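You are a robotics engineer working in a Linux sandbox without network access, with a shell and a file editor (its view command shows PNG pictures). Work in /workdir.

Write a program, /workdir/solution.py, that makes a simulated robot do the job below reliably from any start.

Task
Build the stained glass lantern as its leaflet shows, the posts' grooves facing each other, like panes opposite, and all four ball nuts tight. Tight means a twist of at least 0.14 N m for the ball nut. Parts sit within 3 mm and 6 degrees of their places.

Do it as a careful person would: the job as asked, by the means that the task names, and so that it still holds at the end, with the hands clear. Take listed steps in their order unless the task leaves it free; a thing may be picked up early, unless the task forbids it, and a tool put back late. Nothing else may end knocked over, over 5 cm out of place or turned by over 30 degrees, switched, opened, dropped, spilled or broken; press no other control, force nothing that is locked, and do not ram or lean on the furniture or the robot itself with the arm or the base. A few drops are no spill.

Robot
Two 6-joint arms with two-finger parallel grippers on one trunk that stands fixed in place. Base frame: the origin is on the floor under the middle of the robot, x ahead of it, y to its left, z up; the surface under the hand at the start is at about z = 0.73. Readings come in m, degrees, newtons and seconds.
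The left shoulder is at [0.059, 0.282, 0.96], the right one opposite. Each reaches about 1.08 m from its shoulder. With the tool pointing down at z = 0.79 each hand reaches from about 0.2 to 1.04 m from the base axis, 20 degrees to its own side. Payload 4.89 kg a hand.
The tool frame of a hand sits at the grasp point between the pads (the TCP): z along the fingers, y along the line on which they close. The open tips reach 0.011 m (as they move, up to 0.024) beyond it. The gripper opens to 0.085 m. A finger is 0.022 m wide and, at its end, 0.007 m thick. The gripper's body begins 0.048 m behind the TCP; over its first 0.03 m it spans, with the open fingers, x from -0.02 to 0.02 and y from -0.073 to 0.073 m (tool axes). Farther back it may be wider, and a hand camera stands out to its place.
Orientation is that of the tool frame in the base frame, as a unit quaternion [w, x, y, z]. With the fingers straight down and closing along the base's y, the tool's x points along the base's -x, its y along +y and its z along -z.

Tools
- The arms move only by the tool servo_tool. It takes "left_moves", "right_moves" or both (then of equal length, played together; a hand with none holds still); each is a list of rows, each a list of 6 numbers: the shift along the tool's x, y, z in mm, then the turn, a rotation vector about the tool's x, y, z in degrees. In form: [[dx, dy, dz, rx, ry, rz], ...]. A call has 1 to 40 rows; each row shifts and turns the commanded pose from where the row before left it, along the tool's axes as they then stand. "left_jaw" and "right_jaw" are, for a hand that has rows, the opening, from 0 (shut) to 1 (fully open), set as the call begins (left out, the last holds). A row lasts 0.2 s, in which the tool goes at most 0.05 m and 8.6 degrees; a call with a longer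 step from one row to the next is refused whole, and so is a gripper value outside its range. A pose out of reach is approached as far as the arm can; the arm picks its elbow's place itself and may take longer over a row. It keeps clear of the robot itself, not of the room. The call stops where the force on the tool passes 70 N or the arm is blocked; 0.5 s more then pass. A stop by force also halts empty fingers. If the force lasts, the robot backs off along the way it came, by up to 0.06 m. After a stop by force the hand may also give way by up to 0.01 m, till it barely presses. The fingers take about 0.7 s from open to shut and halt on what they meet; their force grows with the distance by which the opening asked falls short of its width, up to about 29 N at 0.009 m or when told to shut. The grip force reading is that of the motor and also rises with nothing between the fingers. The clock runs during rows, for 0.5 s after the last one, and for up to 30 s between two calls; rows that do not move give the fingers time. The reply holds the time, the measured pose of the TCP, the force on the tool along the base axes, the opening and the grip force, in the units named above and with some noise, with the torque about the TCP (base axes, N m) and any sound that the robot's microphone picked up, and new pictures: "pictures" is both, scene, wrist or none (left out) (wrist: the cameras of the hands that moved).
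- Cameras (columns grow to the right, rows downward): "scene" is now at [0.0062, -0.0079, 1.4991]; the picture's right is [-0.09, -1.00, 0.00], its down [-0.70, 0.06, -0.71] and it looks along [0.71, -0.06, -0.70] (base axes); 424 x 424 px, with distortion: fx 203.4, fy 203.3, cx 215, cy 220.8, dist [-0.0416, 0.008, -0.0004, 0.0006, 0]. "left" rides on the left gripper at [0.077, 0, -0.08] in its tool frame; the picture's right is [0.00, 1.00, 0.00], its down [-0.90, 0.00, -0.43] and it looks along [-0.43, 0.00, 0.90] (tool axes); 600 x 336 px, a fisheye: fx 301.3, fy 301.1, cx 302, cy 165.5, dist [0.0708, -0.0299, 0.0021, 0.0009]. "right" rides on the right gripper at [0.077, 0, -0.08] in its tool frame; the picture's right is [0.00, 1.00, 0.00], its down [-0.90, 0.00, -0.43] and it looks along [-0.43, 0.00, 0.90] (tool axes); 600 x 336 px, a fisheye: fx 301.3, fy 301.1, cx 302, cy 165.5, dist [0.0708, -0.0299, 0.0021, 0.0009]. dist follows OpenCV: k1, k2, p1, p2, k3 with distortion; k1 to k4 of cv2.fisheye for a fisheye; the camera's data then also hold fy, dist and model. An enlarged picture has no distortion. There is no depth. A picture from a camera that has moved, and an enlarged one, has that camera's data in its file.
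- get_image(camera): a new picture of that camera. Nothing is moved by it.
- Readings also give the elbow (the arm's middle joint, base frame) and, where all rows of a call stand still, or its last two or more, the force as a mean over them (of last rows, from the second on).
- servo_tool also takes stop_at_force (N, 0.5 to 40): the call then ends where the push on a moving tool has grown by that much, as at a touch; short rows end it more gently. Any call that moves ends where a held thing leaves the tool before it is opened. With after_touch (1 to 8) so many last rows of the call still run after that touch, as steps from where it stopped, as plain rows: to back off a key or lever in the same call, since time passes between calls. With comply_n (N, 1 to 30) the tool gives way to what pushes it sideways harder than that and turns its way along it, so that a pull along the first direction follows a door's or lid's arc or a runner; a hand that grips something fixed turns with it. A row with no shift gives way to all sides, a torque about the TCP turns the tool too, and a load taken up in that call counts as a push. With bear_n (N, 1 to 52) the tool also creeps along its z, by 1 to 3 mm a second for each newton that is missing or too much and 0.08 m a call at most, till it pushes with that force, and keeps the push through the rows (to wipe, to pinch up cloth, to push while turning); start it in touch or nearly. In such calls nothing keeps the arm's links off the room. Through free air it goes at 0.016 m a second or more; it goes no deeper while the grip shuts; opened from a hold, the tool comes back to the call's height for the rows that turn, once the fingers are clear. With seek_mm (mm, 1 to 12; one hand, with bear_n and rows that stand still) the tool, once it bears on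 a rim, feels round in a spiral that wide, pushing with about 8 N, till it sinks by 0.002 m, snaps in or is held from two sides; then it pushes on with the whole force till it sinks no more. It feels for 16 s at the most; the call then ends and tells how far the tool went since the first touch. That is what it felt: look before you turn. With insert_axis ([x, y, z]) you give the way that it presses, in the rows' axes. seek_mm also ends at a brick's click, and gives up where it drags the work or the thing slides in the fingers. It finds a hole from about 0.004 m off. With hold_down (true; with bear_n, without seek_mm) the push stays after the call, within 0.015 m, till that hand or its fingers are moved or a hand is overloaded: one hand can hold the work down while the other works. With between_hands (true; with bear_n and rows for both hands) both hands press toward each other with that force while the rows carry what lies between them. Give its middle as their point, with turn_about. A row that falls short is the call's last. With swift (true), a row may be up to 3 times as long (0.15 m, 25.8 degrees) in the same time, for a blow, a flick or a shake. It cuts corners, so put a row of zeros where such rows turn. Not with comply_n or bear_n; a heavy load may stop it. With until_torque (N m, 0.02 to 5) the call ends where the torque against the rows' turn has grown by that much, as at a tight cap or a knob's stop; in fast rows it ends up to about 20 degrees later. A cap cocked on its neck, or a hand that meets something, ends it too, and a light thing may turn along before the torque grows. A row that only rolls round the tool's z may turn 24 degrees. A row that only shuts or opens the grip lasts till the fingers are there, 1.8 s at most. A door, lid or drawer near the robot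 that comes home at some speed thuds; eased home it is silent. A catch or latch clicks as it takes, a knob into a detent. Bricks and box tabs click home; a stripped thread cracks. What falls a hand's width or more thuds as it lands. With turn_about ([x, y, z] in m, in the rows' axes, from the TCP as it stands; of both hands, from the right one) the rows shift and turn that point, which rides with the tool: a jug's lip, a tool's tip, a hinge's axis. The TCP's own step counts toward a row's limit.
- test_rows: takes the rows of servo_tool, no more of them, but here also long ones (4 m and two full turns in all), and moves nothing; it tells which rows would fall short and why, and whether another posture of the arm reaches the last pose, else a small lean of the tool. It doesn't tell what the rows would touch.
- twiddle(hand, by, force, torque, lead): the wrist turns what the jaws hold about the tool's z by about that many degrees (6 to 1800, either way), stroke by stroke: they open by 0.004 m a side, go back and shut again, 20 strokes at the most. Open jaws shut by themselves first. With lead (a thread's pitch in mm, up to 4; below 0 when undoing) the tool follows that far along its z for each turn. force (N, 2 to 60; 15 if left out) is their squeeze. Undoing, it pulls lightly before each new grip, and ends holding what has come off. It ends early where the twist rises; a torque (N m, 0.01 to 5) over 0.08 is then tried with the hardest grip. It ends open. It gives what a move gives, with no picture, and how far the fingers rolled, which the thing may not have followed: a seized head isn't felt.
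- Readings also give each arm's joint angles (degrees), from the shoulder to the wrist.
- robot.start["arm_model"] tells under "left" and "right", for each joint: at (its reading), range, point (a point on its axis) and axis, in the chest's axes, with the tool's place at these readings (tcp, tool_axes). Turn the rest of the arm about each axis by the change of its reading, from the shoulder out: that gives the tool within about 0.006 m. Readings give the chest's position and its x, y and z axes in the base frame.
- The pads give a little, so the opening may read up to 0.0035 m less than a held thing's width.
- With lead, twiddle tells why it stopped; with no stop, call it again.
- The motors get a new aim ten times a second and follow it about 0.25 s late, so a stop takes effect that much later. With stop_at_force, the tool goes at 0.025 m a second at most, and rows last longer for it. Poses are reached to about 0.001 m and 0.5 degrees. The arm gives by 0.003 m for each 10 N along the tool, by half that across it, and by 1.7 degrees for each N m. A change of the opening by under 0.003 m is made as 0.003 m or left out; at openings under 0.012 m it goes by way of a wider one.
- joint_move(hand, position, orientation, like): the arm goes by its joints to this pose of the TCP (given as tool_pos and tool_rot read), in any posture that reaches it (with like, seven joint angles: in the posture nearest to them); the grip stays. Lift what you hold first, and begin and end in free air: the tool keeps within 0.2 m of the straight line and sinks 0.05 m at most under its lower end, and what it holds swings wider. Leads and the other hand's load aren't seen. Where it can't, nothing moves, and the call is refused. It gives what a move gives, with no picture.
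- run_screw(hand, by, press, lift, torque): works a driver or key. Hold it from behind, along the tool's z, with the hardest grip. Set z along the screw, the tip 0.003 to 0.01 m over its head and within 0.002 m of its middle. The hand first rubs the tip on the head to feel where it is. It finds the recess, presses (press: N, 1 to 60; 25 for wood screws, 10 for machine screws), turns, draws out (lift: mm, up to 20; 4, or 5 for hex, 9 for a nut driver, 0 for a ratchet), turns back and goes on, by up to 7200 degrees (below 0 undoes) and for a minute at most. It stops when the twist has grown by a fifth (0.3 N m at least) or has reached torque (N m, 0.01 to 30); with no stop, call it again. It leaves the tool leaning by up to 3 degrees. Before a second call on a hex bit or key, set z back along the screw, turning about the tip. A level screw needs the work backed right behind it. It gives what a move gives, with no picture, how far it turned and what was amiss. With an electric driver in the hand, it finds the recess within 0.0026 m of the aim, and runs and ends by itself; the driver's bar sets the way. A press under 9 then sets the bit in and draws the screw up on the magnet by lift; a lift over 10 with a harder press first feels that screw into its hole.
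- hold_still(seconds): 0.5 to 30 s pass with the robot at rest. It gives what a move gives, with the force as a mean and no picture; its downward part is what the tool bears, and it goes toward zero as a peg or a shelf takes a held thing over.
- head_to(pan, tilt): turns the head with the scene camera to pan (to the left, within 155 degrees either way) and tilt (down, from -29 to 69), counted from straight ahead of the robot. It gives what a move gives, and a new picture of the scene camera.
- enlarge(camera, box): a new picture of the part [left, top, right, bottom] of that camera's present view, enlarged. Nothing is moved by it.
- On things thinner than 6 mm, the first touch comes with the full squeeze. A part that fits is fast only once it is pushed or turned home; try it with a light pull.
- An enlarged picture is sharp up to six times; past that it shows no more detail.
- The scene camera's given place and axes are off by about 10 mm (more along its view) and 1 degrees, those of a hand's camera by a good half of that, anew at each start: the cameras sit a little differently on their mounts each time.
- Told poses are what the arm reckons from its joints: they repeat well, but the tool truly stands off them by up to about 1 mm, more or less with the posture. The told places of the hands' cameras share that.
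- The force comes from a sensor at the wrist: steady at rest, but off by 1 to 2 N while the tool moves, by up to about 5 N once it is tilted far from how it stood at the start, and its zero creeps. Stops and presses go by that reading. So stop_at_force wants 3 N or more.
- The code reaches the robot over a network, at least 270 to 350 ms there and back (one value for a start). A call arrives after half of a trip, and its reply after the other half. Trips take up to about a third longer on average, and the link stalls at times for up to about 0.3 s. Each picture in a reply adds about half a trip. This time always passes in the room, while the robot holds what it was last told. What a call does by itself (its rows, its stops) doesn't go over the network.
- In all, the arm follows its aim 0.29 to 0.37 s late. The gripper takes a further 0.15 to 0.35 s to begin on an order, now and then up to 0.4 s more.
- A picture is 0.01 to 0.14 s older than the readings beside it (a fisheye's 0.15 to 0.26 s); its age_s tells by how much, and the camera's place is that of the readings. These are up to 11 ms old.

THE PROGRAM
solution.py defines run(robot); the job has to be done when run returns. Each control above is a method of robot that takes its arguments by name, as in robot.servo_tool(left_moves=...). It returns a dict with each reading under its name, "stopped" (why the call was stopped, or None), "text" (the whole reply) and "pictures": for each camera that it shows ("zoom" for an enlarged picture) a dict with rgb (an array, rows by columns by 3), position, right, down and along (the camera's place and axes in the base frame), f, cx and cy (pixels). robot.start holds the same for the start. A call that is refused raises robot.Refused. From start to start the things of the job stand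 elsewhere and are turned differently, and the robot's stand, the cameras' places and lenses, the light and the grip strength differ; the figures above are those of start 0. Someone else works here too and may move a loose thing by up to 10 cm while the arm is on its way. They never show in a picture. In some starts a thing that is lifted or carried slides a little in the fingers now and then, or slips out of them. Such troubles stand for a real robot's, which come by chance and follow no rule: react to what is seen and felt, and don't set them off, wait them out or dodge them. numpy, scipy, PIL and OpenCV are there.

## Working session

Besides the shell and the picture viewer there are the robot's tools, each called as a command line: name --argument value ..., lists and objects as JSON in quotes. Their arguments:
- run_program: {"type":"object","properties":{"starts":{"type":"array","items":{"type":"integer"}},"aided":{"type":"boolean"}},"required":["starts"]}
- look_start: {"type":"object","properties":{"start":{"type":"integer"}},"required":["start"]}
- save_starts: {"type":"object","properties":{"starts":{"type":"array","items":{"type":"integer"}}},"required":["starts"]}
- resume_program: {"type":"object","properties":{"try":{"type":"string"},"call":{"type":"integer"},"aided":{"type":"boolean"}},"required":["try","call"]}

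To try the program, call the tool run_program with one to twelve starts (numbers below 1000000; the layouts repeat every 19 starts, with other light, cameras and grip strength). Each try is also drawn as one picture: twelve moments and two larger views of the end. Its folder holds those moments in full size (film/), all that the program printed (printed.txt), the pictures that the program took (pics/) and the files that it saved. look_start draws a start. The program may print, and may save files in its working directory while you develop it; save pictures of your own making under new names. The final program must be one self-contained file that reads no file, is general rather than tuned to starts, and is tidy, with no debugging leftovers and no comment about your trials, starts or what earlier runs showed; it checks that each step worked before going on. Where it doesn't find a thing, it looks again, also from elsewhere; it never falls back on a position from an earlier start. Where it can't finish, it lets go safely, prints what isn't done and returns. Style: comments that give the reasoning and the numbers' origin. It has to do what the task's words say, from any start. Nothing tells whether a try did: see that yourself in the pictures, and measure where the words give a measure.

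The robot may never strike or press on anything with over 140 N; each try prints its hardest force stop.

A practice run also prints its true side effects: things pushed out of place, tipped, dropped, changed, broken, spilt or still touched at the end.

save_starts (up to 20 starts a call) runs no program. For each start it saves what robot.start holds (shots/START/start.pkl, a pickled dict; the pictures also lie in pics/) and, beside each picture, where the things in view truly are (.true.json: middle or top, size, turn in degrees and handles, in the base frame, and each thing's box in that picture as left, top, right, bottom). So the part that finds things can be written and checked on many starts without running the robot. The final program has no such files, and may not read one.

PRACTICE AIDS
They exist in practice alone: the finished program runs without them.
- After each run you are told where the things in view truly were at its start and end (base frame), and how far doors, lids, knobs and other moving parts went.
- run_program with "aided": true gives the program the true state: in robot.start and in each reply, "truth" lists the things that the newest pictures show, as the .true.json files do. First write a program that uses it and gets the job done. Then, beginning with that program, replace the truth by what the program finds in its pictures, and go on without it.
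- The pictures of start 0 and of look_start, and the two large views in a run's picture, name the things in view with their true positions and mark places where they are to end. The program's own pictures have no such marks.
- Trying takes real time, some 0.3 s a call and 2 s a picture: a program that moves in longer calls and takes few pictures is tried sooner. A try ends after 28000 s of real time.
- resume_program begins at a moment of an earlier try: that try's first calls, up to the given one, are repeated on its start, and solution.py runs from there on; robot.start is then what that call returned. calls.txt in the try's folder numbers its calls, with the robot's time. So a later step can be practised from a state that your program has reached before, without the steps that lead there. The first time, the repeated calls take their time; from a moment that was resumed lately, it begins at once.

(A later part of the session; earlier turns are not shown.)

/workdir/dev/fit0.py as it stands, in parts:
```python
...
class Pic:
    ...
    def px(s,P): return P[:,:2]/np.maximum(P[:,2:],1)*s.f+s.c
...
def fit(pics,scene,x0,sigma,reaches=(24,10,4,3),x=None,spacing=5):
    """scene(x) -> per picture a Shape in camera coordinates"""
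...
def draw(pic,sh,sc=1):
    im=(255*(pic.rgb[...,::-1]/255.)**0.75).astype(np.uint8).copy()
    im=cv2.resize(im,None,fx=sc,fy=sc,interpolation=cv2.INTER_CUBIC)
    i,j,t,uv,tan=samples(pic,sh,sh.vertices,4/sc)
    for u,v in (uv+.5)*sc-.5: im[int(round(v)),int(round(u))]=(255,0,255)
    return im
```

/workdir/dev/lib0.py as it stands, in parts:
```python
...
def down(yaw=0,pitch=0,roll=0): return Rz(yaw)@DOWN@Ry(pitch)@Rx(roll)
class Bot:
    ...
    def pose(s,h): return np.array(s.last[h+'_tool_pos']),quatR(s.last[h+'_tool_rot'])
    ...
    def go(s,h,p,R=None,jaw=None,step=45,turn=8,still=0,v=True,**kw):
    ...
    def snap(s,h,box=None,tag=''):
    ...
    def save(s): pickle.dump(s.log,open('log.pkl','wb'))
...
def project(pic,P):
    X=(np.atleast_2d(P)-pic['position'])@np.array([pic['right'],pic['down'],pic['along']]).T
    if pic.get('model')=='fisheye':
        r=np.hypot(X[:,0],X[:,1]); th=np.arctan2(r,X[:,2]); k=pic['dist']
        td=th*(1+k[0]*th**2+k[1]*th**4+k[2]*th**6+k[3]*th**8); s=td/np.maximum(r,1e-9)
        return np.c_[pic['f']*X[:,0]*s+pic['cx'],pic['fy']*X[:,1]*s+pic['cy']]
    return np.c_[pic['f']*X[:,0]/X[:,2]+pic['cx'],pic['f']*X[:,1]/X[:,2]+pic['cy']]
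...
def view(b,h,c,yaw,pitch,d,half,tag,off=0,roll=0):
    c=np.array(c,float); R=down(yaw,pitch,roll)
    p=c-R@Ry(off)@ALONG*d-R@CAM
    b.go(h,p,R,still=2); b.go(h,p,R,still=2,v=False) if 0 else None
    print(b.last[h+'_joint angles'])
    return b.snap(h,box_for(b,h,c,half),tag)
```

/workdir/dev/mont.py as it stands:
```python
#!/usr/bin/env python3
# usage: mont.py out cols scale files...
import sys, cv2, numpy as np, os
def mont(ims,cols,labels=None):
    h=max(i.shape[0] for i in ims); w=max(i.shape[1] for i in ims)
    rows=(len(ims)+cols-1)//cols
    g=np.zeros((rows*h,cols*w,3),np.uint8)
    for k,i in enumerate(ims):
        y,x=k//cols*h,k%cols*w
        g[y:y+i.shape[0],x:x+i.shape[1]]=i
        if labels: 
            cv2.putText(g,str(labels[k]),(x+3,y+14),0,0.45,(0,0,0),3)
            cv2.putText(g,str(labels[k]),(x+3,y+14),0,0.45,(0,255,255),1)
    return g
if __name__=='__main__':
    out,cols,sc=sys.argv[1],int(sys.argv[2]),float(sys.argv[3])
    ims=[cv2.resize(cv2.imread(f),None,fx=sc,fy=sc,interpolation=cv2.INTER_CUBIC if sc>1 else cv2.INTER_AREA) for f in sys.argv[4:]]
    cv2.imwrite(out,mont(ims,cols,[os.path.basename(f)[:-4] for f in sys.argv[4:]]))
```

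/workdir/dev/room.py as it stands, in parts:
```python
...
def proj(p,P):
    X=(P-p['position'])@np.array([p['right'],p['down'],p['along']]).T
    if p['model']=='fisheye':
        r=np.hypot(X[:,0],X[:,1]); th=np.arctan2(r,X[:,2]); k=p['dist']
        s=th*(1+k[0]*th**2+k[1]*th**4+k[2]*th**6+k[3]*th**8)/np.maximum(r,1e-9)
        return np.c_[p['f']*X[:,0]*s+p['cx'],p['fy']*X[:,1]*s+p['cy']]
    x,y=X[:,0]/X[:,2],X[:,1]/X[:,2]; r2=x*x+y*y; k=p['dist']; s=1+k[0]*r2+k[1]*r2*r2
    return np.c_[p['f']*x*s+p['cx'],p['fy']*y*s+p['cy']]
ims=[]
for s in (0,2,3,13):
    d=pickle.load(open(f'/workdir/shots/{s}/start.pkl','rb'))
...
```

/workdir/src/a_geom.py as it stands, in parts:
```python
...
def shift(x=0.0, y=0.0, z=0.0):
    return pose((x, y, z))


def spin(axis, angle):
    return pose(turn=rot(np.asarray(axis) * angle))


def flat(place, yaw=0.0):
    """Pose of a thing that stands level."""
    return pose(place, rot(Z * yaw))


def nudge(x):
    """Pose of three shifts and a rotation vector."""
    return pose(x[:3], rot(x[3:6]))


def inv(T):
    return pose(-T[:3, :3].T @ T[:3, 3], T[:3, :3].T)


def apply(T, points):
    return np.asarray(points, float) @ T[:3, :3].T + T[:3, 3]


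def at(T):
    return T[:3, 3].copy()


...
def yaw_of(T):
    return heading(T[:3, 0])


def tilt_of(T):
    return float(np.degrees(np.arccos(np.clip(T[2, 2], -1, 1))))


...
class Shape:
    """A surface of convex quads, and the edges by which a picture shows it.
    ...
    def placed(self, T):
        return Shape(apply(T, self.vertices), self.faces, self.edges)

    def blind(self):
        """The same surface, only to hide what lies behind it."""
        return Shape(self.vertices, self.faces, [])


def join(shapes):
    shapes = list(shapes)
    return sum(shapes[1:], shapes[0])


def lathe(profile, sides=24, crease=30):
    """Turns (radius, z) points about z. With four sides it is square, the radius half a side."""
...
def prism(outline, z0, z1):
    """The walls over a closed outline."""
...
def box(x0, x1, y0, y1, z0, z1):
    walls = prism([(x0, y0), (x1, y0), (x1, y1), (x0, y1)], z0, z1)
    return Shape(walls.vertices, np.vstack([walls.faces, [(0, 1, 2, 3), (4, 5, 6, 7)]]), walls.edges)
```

View /workdir/view/a.png

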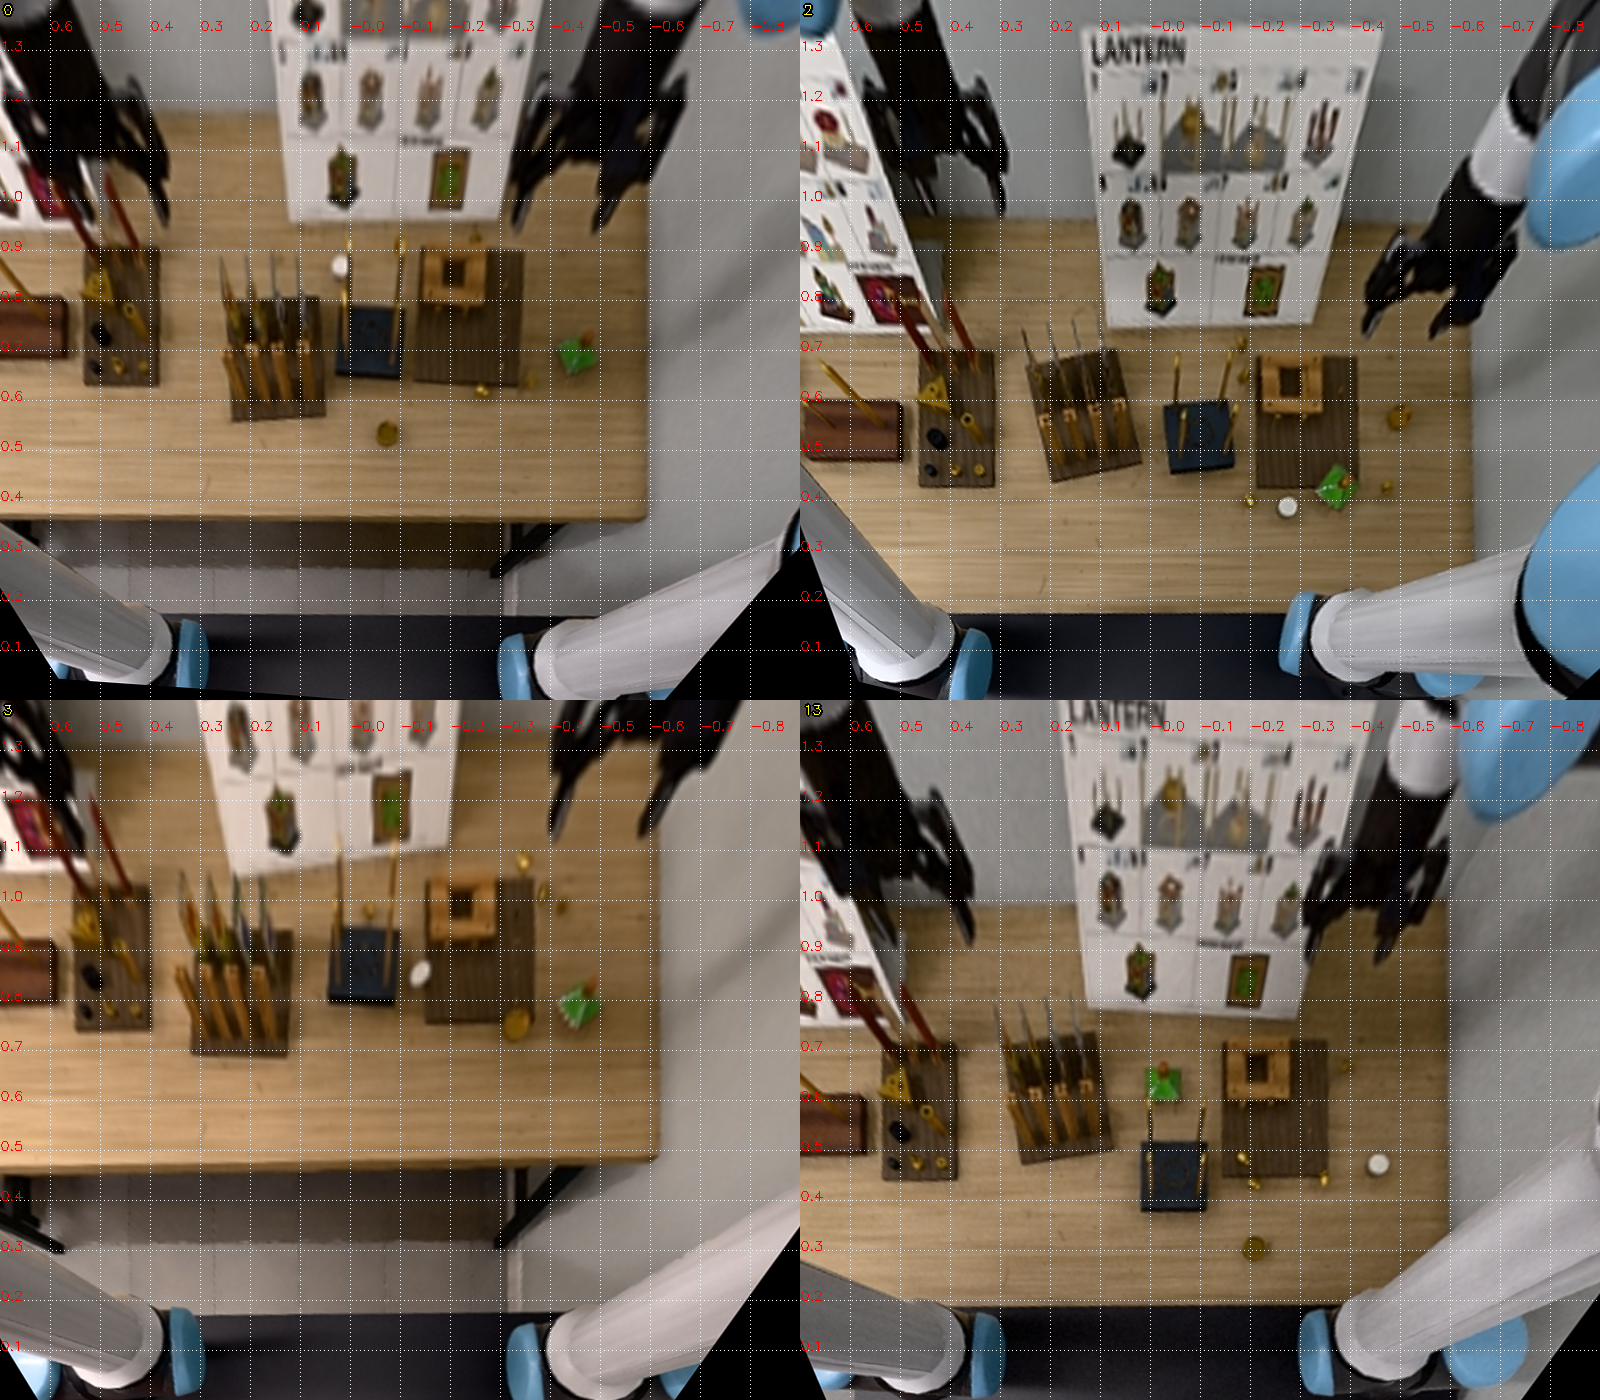

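```bash
cd /workdir
cat dev/lib0.py > solution.py; cat >> solution.py <<'EOF'
def run(robot):
    b=Bot(robot)
    h='right'
    b.go('left',[0.45,0.5,1.05],down(0))
    for yaw,pitch in((0,0),(0,20),(60,0),(90,-20),(45,-35)):
        view(b,h,[0.698,-0.445,0.75],yaw,pitch,0.2,0.06,'roof',10) if yaw==0 else None
    b.go(h,[0.6,-0.3,0.95],down(-60))
    for yaw,pitch in((-60,0),(-90,-20),(-90,10)):
        view(b,h,[0.698,-0.445,0.75],yaw,pitch,0.2,0.06,'roof',10)
    for yaw,pitch in((-90,0),(0,0)):
        view(b,h,[0.75,-0.24,0.74],yaw,pitch,0.3,0.17,'tray',10)
    b.go(h,[0.55,-0.1,1.1],down(0))
    b.go(h,[0.5,-0.1,1.0],down(90))
    b.last=robot.head_to(pan=-10,tilt=40)
    def shot():
        p=b.last['pictures']['scene'] if 'scene' in b.last['pictures'] else None
        c=b.pose(h)[0]-b.pose(h)[1][:,2]*0.08
        u,v=project(P,c)[0]
        s=b.snap('scene',[int(u-45),int(v-45),int(u+45),int(v+45)],'grip'); s['tool']=b.pose(h); s['w']=b.last[h+'_grip_width']
    P=b.last['pictures']['scene']
    c=np.array([0.5,-0.1,1.05])
    for yaw,pitch,roll,jaw in((90,0,-45,85),(90,0,-45,20),(0,-45,0,85),(0,-45,0,46),(0,-45,0,20)):
        R=down(yaw,pitch,roll); print(R[:,2])
        b.go(h,c+R[:,2]*0.08,R,jaw=jaw,still=5); shot()
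    b.snap('scene',[110,110,320,320],'leaf')
    b.save()
EOF
```

```text
(no output)
```

run_program --starts '[0]'

```text
start 0: the program ran to its end; ended at 52 s after 30 calls; force stops 0; side effects: none; picture: runs/005_start0/film.png
truly, at the start (base frame, m): lantern base middle [0.717, -0.031, 0.805], turned -94.0 degrees; candle dish middle [0.539, -0.066, 0.736], turned 128.0 degrees; tea light middle [0.866, 0.027, 0.738], turned -75.0 degrees; grooved corner post middle [0.602, 0.22, 0.795], turned -177.0 degrees; grooved corner post middle [0.604, 0.176, 0.795], turned 93.0 degrees; grooved corner post middle [0.607, 0.132, 0.795], turned -87.0 degrees; grooved corner post middle [0.609, 0.088, 0.795], turned 93.0 degrees; tulip pane middle [0.732, 0.229, 0.794], turned -177.0 degrees; diamond pane middle [0.739, 0.097, 0.794], turned -177.0 degrees; tulip pane middle [0.734, 0.185, 0.794], turned -177.0 degrees; diamond pane middle [0.736, 0.141, 0.794], turned -177.0 degrees; top frame middle [0.84, -0.194, 0.756], turned 87.0 degrees; lantern roof middle [0.698, -0.445, 0.756], turned -158.0 degrees; ball nut middle [0.623, -0.256, 0.74], turned 161.0 degrees; ball nut middle [0.921, -0.243, 0.74], turned -114.0 degrees; ball nut middle [0.921, -0.089, 0.74], turned -9.0 degrees
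truly, at the end (base frame, m): lantern base middle [0.717, -0.031, 0.805], turned -94.0 degrees; candle dish middle [0.539, -0.066, 0.736], turned 128.0 degrees; tea light middle [0.866, 0.027, 0.738], turned -75.0 degrees; grooved corner post middle [0.602, 0.22, 0.795], turned -177.0 degrees; grooved corner post middle [0.604, 0.176, 0.795], turned 93.0 degrees; grooved corner post middle [0.607, 0.132, 0.795], turned -87.0 degrees; grooved corner post middle [0.609, 0.088, 0.795], turned 93.0 degrees; tulip pane middle [0.732, 0.229, 0.794], turned -177.0 degrees; diamond pane middle [0.739, 0.097, 0.794], turned -177.0 degrees; tulip pane middle [0.734, 0.185, 0.794], turned -177.0 degrees; diamond pane middle [0.736, 0.141, 0.794], turned -177.0 degrees; top frame middle [0.84, -0.194, 0.756], turned 87.0 degrees; lantern roof middle [0.698, -0.445, 0.756], turned -158.0 degrees; ball nut middle [0.623, -0.256, 0.74], turned 161.0 degrees; ball nut middle [0.921, -0.243, 0.74], turned -114.0 degrees; ball nut middle [0.921, -0.089, 0.74], turned -9.0 degrees
0.16 -0.1 ] F [-0.2, 0.1, 0.5] w 0.0853 0.1  t 9.8 real 0.5
go right [ 0.7098 -0.4655  0.8628] err [-20.4  46.2  16.7] [0.39 0.44 0.25] F [0.0, 0.4, 0.1] w 0.0853 0.1 stopped in row 6 (right hand): the arm was blocked; the commanded pose is now the measured one t 12.7 real 0.5
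[-12.3, 26.6, 0.0, 97.1, 123.2, 89.8, 47.5]
snap 2 right roof real 0.7 
go right [ 0.698  -0.4287  0.8641] err [-0.2  0.6  0.1] [ 0.13 -0.01 -0.08] F [-0.5, 0.3, 0.7] w 0.0853 0.1  t 15.6 real 0.5
[-5.4, 30.6, 0.0, 96.7, 129.2, 109.8, 84.3]
snap 3 right roof real 0.6 
go right [ 0.698  -0.4879  0.857 ] err [-0.1 46.4  2.6] [-15.11   0.21   0.43] F [-0.4, 0.3, 0.5] w 0.0853 0.1 stopped in row 4 (right hand): the arm was blocked (forearm on something outside); the commanded pose is now the measured one t 18.6 real 0.5
[-12.1, 29.3, 0.0, 96.9, 127.1, 95.0, 77.5]
snap 4 right roof real 0.6 
go right [ 0.75   -0.237   0.9492] err [-0.2  0.5  0.2] [ 0.16  0.   -0.  ] F [0.0, 0.0, 0.5] w 0.0853 0.0  t 21.7 real 0.7
[4.1, 32.7, 0.0, 76.0, 108.8, 89.9, 94.0]
snap 5 right tray real 0.6 
go right [ 0.747  -0.24    0.9492] err [ 0.3 -0.1 -0.3] [ 0.    0.   -0.23] F [-0.4, 0.1, 0.2] w 0.0853 0.1  t 26.1 real 0.8
[3.8, 32.3, 0.0, 76.8, 109.1, 90.0, 4.0]
snap 6 right tray real 0.7 
go right [ 0.55 -0.1   1.1 ] err [-1.3 -0.1 -0.4] [-0.23  0.    0.23] F [-0.1, -0.2, 0.0] w 0.0853 0.0  t 29.0 real 0.5
go right [ 0.5 -0.1  1. ] err [ 0.7 -0.3  0.4] [-0.08  0.08 -0.16] F [0.0, -0.1, 0.4] w 0.0853 0.1  t 32.4 real 0.6
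[-7.07106781e-01  1.57009246e-16 -7.07106781e-01]
go right [ 0.4434 -0.1     0.9934] err [ 0.4 -0.2  0.2] [-0.   -0.28  0.  ] F [1.7, 1.8, -0.6] w 0.0853 0.1  t 37.3 real 0.6
snap 7 scene grip real 0.3 
[-7.07106781e-01  1.57009246e-16 -7.07106781e-01]
go right [ 0.4434 -0.1     0.9934] err [-0.6  0.1 -0.8] [ 0.07  0.15 -0.03] F [1.8, 2.0, -0.7] w 0.0203 0.1  t 40.0 real 0.4
snap 8 scene grip real 0.4 
[ 0.70710678  0.         -0.70710678]
go right [ 0.5566 -0.1     0.9934] err [-0.8  0.2  0.3] [-0.04  0.23  0.11] F [-0.4, -0.9, 0.2] w 0.0853 0.0  t 45.7 real 0.9
snap 9 scene grip real 0.4 
[ 0.70710678  0.         -0.70710678]
go right [ 0.5566 -0.1     0.9934] err [1.3 0.1 0.2] [-0.19 -0.28  0.17] F [-0.6, -0.6, 0.2] w 0.046 0.1  t 48.5 real 0.4
snap 10 scene grip real 0.3 
[ 0.70710678  0.         -0.70710678]
go right [ 0.5566 -0.1     0.9934] err [-0.2  0.2  0.4] [0.42 0.08 0.18] F [-0.3, -0.5, 0.5] w 0.02 0.1  t 51.2 real 0.4
snap 11 scene grip real 0.4 
snap 12 scene leaf real 0.3
```

```bash
cd /workdir; cat > dev/grip.py <<'EOF'
from fit0 import *
L=pickle.load(open('/workdir/runs/005_start0/log.pkl','rb'))
ims=[]
for p in L:
    if p['tag']!='grip': continue
    pic=Pic(p); T=pose(p['tool'][0]*1000,p['tool'][1]); d=T[:3,:3].T@pic.told[:3,2]
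    u,v=np.meshgrid(np.arange(-130,130,.5),np.arange(-220,50,.5))
    P=np.stack([u,0*u,v],-1) if abs(d[1])>abs(d[0]) else np.stack([0*u,u,v],-1)
    uv=pic.px(apply(inv(pic.told)@T,P.reshape(-1,3))).reshape(*u.shape,2).astype(np.float32)
    im=cv2.remap((255*(p['rgb'][...,::-1]/255.)**0.5).astype(np.uint8),uv[...,0],uv[...,1],cv2.INTER_CUBIC)
    for k in range(-220,50,20): im[(k+220)*2,::4]=(0,0,255); cv2.putText(im,str(k),(0,(k+220)*2),0,.35,(0,0,255))
    for k in range(-120,130,20): im[::4,(k+130)*2]=(0,0,255); cv2.putText(im,str(k),((k+130)*2-10,535),0,.35,(0,0,255))
    ims.append(im); print(d)
ims.append(cv2.resize(L[-1]['rgb'][...,::-1],(520,520)))
cv2.imwrite('/workdir/view/a.png',mont(ims,3))
EOF
cd dev; python3 grip.py
```

```text
[ 0.13331533 -0.98843052 -0.07233342]
[ 0.1337472  -0.9877786  -0.08003201]
[-0.08089979 -0.13421714  0.98764416]
[-0.07173862 -0.13333428  0.98847131]
[-0.07898575 -0.14037593  0.98694268]
```

View /workdir/view/a.png

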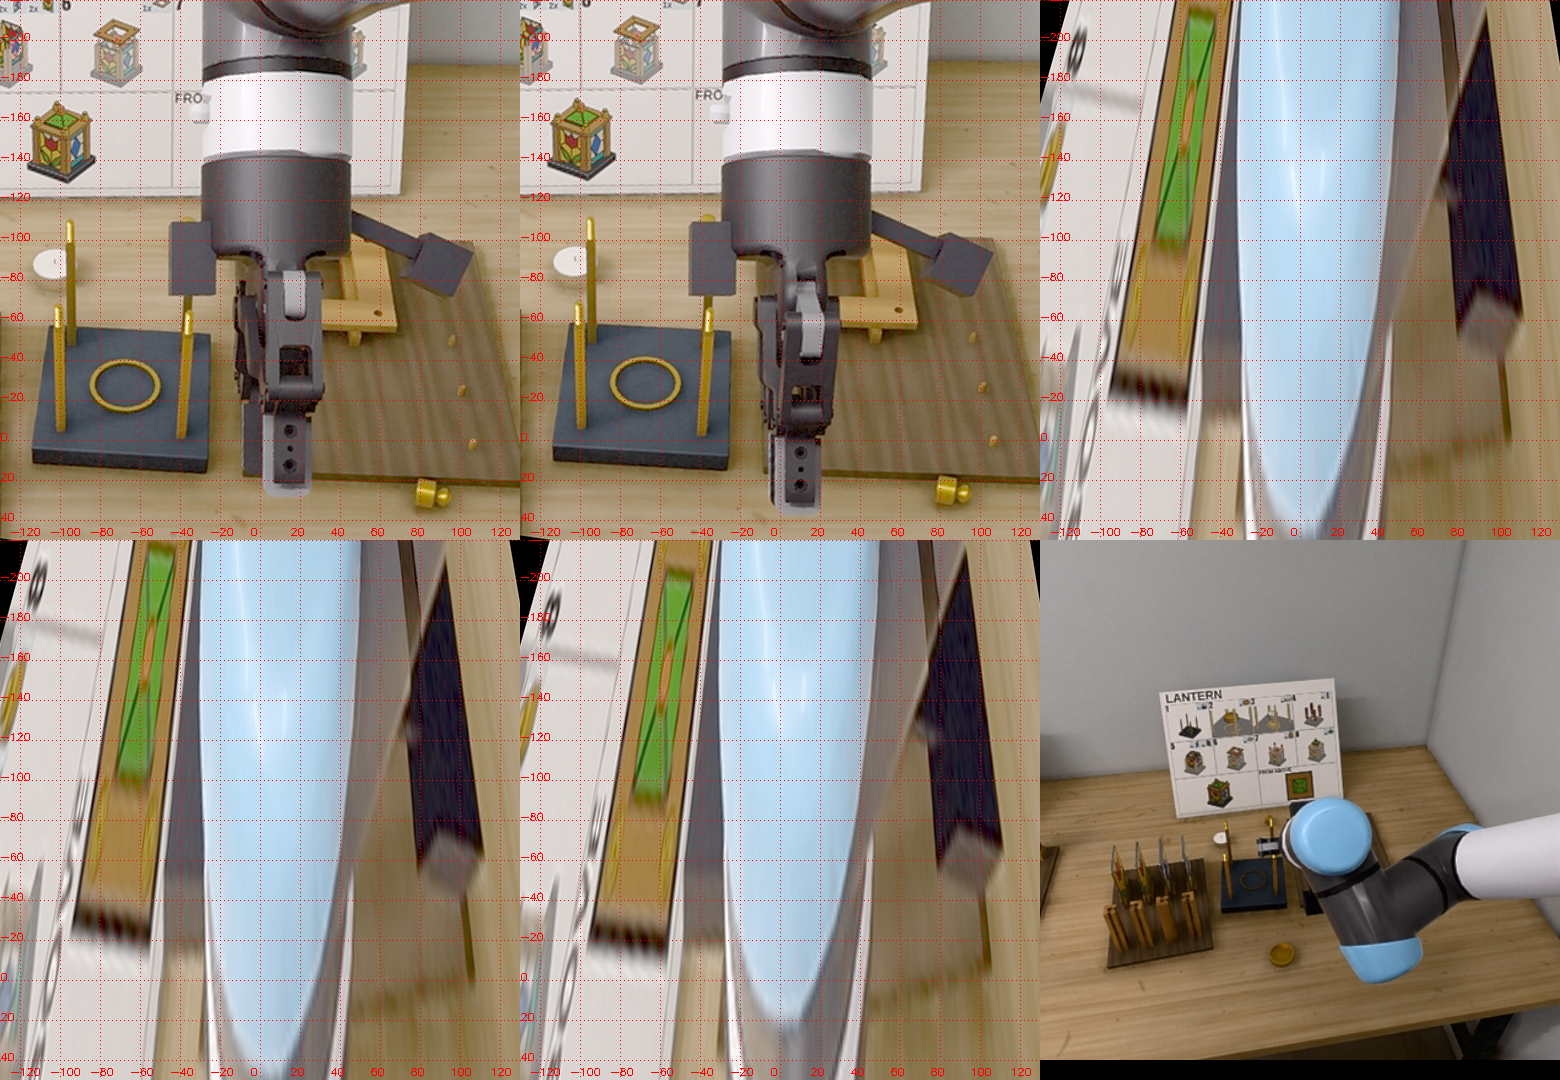

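```bash
cd /workdir; cat > dev/meas2.py <<'EOF'
from fit0 import *
np.set_printoptions(precision=2,suppress=True,linewidth=170)
L=pickle.load(open('/workdir/runs/004_start0/log.pkl','rb'))
L5=pickle.load(open('/workdir/runs/005_start0/log.pkl','rb'))
CAL={'right':nudge([-3.53,5.38,-8.09,-0.18,0.26,-0.01]),'left':nudge([3.17,0.06,-13.95,0.14,-0.25,-0.22])}
out=[]
def meas(name,ps,model,T0,d0,sd,ps_sd=(3,3,1,2,2,5),show=(0,),reaches=(30,16,8,4,3,3),free=0.3):
    pics=[Pic(p) for p in ps]; n=len(d0); cams=[inv(p.told@CAL[p.raw['cam']]) for p in pics]
    B=model(np.array(d0,float))
    x,info=fit(pics,lambda x:[B.placed(c@T0@nudge(x)) for c in cams],[0]*6,ps_sd,reaches[:3]); T0=T0@nudge(x)
    def sc(x):
        B=model(x[6:6+n]); return [B.placed(shift(*x[6+n+3*k:9+n+3*k])@c@T0@nudge(x[:6])) for k,c in enumerate(cams)]
    x,info=fit(pics,sc,np.r_[np.zeros(6),d0,np.zeros(3*len(pics))],np.r_[ps_sd,np.broadcast_to(sd,n),[free]*3*len(pics)],reaches[1:],spacing=3)
    T=T0@nudge(x[:6]); print(name,at(T),'yaw %.1f tilt %.1f'%(yaw_of(T),tilt_of(T)),'\n dims',x[6:6+n],'\n sd  ',info['sd'][6:6+n],np.array(info['q']))
    S=sc(x)
    for k in show: out.append(draw(pics[k],S[k]))
def post(d):
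    a,b,g,f,h=d
    return prism([(-a,-a),(a,-a),(a,-g),(f,-g),(f,g),(a,g),(a,a),(g,a),(g,f),(-g,f),(-g,a),(-a,a)],0,h)+lathe([(b,0),(b,h)],4)+join(box(*r,h-.01,h).blind() for r in[(-a,-b,-a,a),(-b,a,-a,-b),(b,f,-b,f),(-b,b,b,f),(g,a,g,a)])
meas('post',L[54:59],post,flat((604,175.5,741.3),93),[10,3.9,2.9,5.5,110],[.3,.5,.5,.5,.01],(2,2,1,.5,.5,1),show=(0,))
def frame(d):
    a,b,h,r,c=d
    return lathe([(b,0),(a,0),(a,h),(b,h),(b,0)],4)+join(lathe([(r,0),(r,h)],16).placed(shift(c*x,c*y)) for x in(-1,1) for y in(-1,1))
meas('frame',L[18:21],frame,flat((839.3,-195,752),87),[59,28,8,3.6,45],[.5,1,.01,1,.5],show=(2,))
def dish(d):
    a,b,h,f=d
    return lathe([(0,0),(a,0),(a,h),(b,h),(b,f),(0,f)],32)
meas('dish',L[28:31],dish,flat((538.5,-67,730)),[23,19.8,12,3],[.5,1,.3,1],(2,2,1,.5,.5,.01),reaches=(40,20,8,4,3))
def light(d): return lathe([(0,0),(d[0],0),(d[0],d[1]),(0,d[1])],32)
meas('light',[L[k] for k in(34,35,6,7,8)],light,flat((865.3,26,730)),[19,15],[.5,1],(2,2,.3,.1,.1,.01))
def nut(d):
    r,h,a,b,c,e,f,g,k,top=d
    return lathe([(2.5,0),(r,0),(r,h),(a,h),(b,c),(e,f),(g,k),(0,top)],16,25)
meas('nut',L[21:25],nut,flat((622.5,-257,740),161+90)@spin(Y,90)@shift(z=-12),[10,12,5,3.5,14.5,6.3,18,5.5,21.5,24],.7,(3,3,3,5,5,.01),show=(1,2),reaches=(50,30,16,8,4,3))
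def roof(d):
    a,z0,z1,b,c,z2,e,z3,r,z4,top=d
    return lathe([(25,0),(25,z0),(a,z0),(a,z1),(b,z1),(c,z2),(e,z2),(e,z3),(0,z3)],4)+lathe([(0,z4),(r,z4),(r,top),(0,top)],24)
meas('roof',[L5[k] for k in range(5)]+[L[25]],roof,flat((697.3,-446,730),-158),[35,5,8,32,8,31,9,33,7,41,53],[.3,1.5,1.5,1.5,1.5,1.5,1.5,1.5,1,1.5,.5],(2,2,.3,.1,.1,2),show=(1,3,5))
def tray(d):
    return box(-d[0],d[0],-d[1],d[1],0,d[2])
meas('tray',[L5[5],L5[6]],tray,flat((770,-240,730),0),[133,104,10],[5,5,.5],(5,5,.1,.1,.1,2),show=(1,))
cv2.imwrite('/workdir/view/a.png',mont(out,4))
# wall
def back(p,u,v,z=730):
    pic=Pic(p); C=pic.told@CAL[p['cam']]; d=C[:3,:3]@[(u-pic.c[0])/pic.f,(v-pic.c[1])/pic.f,1]; return at(C)+d*(z-C[2,3])/d[2]
from room import proj
p=dict(pickle.load(open('/workdir/runs/003_start0/log.pkl','rb'))[8]); C=Pic(p).told@CAL['right']; p.update(position=at(C)/1000,right=C[:3,0],down=C[:3,1],along=C[:3,2])
ys=np.arange(-560,-640,-4); uv=proj(p,np.c_[0*ys+.62,ys/1000,0*ys+.73])
print([(int(y),p['rgb'][int(v+.5),int(u+.5)].tolist()) for y,(u,v) in zip(ys,uv)])
EOF
cd dev; sed -i 's/^ims=\[\]/if __name__!="__main__": import builtins\nims=[]/; s/^for s in (0,2,3,13)/for s in (0,2,3,13) if __name__=="__main__" else ()/; s/^cv2.imwrite/if ims: cv2.imwrite/' room.py; time python3 meas2.py
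```

```text
post [604.46 175.83 740.25] yaw 93.0 tilt 0.1 
 dims [ 10.     3.84   2.86   5.57 110.  ] 
 sd   [0.02 0.01 0.01 0.02 0.01] [0.86 0.93 0.81 0.91 0.84]
frame [ 838.78 -195.49  751.36] yaw 87.4 tilt 0.2 
 dims [58.97 30.95  8.    3.48 45.13] 
 sd   [0.12 0.07 0.01 0.04 0.1 ] [0.91 0.86 0.88]
dish [538.   -66.4  730.09] yaw 0.0 tilt 0.1 
 dims [23.17 20.04 11.16  2.23] 
 sd   [0.06 0.05 0.05 0.07] [0.81 0.91 0.87]
light [865.36  25.91 730.95] yaw 0.0 tilt 0.0 
 dims [19.05 14.2 ] 
 sd   [0.03 0.15] [0.96 0.97 0.91 0.58 0.82]
nut [ 625.24 -245.25  738.78] yaw -107.9 tilt 87.8 
 dims [10.03 12.15  6.98  3.91 15.08  5.7  16.99  6.54 21.22 26.05] 
 sd   [0.02 0.03 0.05 0.04 0.04 0.04 0.05 0.02 0.04 0.07] [0.59 0.73 0.58 0.7 ]
roof [ 697.13 -445.15  729.96] yaw -157.8 tilt 0.3 
 dims [35.05  8.73  8.67 32.43  4.42 34.08 10.09 34.12  8.94 40.21 51.5 ] 
 sd   [0.05 0.32 0.32 0.05 0.09 0.3  0.02 0.3  0.02 0.31 0.29] [0.88 0.86 0.69 0.78 0.72 0.81]
tray [ 774.65 -229.91  730.12] yaw -2.5 tilt 0.1 
 dims [134.71 104.44   9.78] 
 sd   [0.24 0.19 0.46] [0.88 0.83]
[(-560, [107, 86, 52]), (-564, [106, 85, 52]), (-568, [105, 85, 52]), (-572, [99, 78, 44]), (-576, [100, 80, 46]), (-580, [99, 76, 45]), (-584, [89, 70, 37]), (-588, [92, 70, 39]), (-592, [84, 68, 40]), (-596, [88, 81, 72]), (-600, [88, 86, 81]), (-604, [100, 100, 94]), (-608, [112, 108, 104]), (-612, [117, 113, 110]), (-616, [124, 124, 119]), (-620, [125, 124, 116]), (-624, [124, 122, 116]), (-628, [123, 119, 116]), (-632, [118, 117, 113]), (-636, [122, 118, 116])]
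real	0m3.395s
user	0m4.873s
sys	0m0.299s
```

View /workdir/view/a.png

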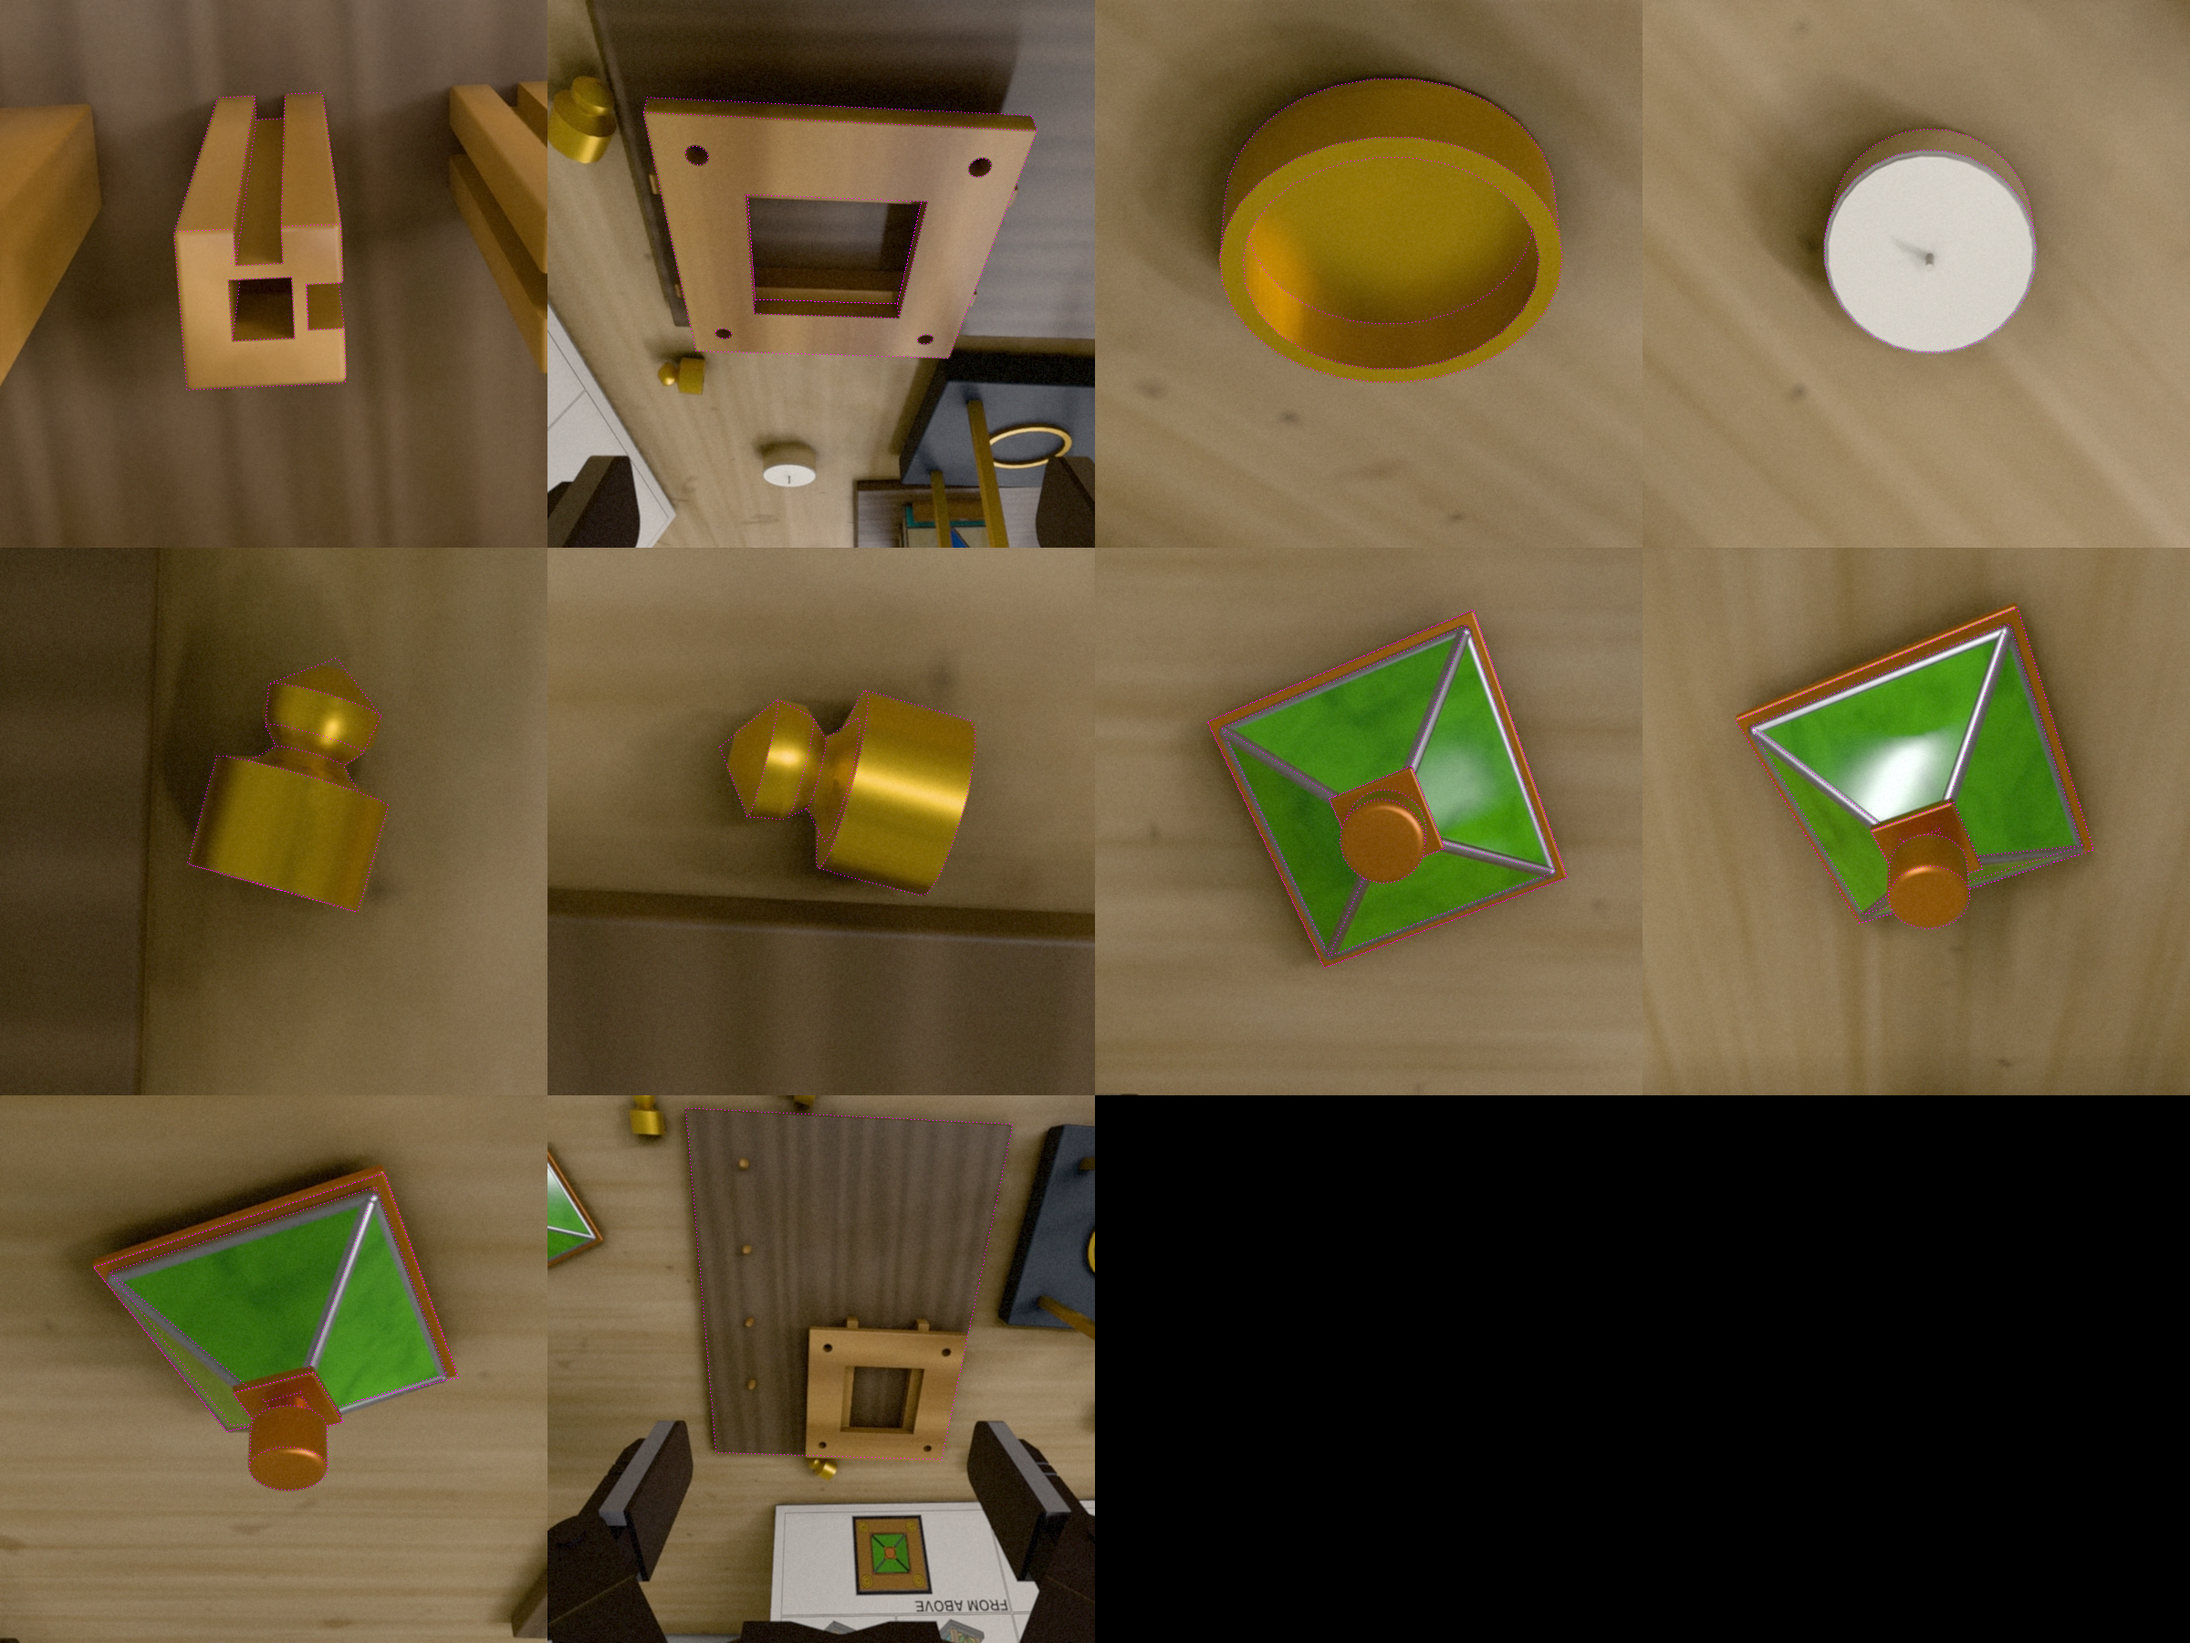

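```bash
cd /workdir
cat > dev/meas3.py <<'EOF'
from fit0 import *
np.set_printoptions(precision=3,suppress=True,linewidth=170)
M=[]
for s in range(19):
    d=pickle.load(open(f'/workdir/shots/{s}/start.pkl','rb'))
    for h in('left','right'):
        q=d[h+'_tool_rot']; M.append(inv(pose(np.array(d[h+'_tool_pos'])*1000,Rotation.from_quat(q[1:]+q[:1]).as_matrix()))@Pic(d['pictures'][h]).told)
    if s<3: print(d['chest position'])
M0=np.mean(M,0); print(M0,np.std(M,0)[:3,3],np.degrees(np.arctan2(-M0[0,2],M0[2,2])))
L=pickle.load(open('/workdir/runs/004_start0/log.pkl','rb'))
CAL={'right':nudge([-3.53,5.38,-8.09,-0.18,0.26,-0.01]),'left':nudge([3.17,0.06,-13.95,0.14,-0.25,-0.22])}
def tip(w): return np.sqrt(57.5**2-(w/2-5.7)**2)-33
def pads(w,d):
    dz,hx,y0,y1,y2,ln,r=d; t=tip(w)+dz
    s=[]
    for sg in(-1,1):
        a,b,c=sg*(w/2+y0),sg*(w/2+y1),sg*(w/2+y2)
        V=[(hx,b,t-ln),(hx,c,t-ln),(hx,c,t-r),(hx,b,t-r),(hx,a,t-ln),(hx,a,t-r)]
        s.append(Shape(V,[(0,1,2,3)],[(0,3,-1,-1),(1,2,-1,-1),(2,3,-1,-1),(0,1,-1,-1)]))
    return join(s)
out=[]
for name,idx in(('right',range(14,18)),('left',range(50,54))):
    pics=[Pic(L[i]) for i in idx]; C=inv(M0@CAL[name])
    x,info=fit(pics,lambda x:[pads(p.raw['w']*1000,x).placed(C) for p in pics],[0,11,0,1,7,37.5,3],[2,1,.01,1,1,2,.01],(16,8,4,3))
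    print(x,info['sd'],info['q'],info['rms'])
    for p in pics:
        y,info=fit([p],lambda y:[pads(p.raw['w']*1000+y[3],x).placed(C@shift(*y[:3]))],[0]*4,[1]*4,(4,3))
        print(p.raw['w'],y,info['sd'])
    out+=[draw(p,pads(p.raw['w']*1000,x).placed(C)) for p in pics[::1]]
cv2.imwrite('/workdir/view/a.png',mont([o[:420] for o in out[:2]+out[3:4]+out[4:6]+out[7:]],3))
EOF
cd dev; python3 meas3.py
```

```text
[-0.0001, -0.0, 0.9601]
[0.0, -0.0002, 0.96]
[0.0, 0.0, 0.96]
[[ -0.     -0.903  -0.43   77.02 ]
 [  1.     -0.     -0.      0.122]
 [  0.     -0.43    0.903 -80.184]
 [  0.      0.      0.      1.   ]] [0.473 0.393 0.188] 25.482224536804196
[-5.265 13.679 -0.     0.744  5.695 35.721  3.   ] [0.117 0.06  0.01  0.016 0.022 0.076 0.01 ] [0.043478260869565216, 0.5547445255474452, 0.568075117370892, 0.7889908256880734] [1.750758442746824, 0.6439225097709339, 0.5667493883969481, 0.4684021402683182]
0.0853 [ 0.153  0.306  0.37  -0.307] [0.521 0.575 0.812 0.847]
0.0603 [-0.007 -0.229  0.161 -0.403] [0.283 0.03  0.443 0.304]
0.0304 [-0.183 -0.174  0.367  0.522] [0.159 0.015 0.224 0.098]
0.0 [-0.085 -0.027  0.067 -0.037] [0.164 0.016 0.217 0.032]
[-1.641 11.485 -0.     1.505  6.609 36.881  3.   ] [0.153 0.091 0.01  0.031 0.034 0.084 0.01 ] [1.0, 0.9530201342281879, 0.9192825112107623, 0.16589861751152074] [0.3298138978848442, 0.3925106569113821, 0.32747876294049366, 0.6547032349504862]
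0.0853 [-0.018 -0.023  0.105 -0.027] [0.402 0.071 0.761 0.505]
0.0603 [ 0.283 -0.002 -0.382 -0.21 ] [0.31  0.031 0.437 0.3  ]
0.0304 [-0.091  0.014  0.163  0.038] [0.191 0.016 0.248 0.106]
0.0 [-0.285 -0.02   0.283 -0.106] [0.232 0.042 0.277 0.09 ]
```

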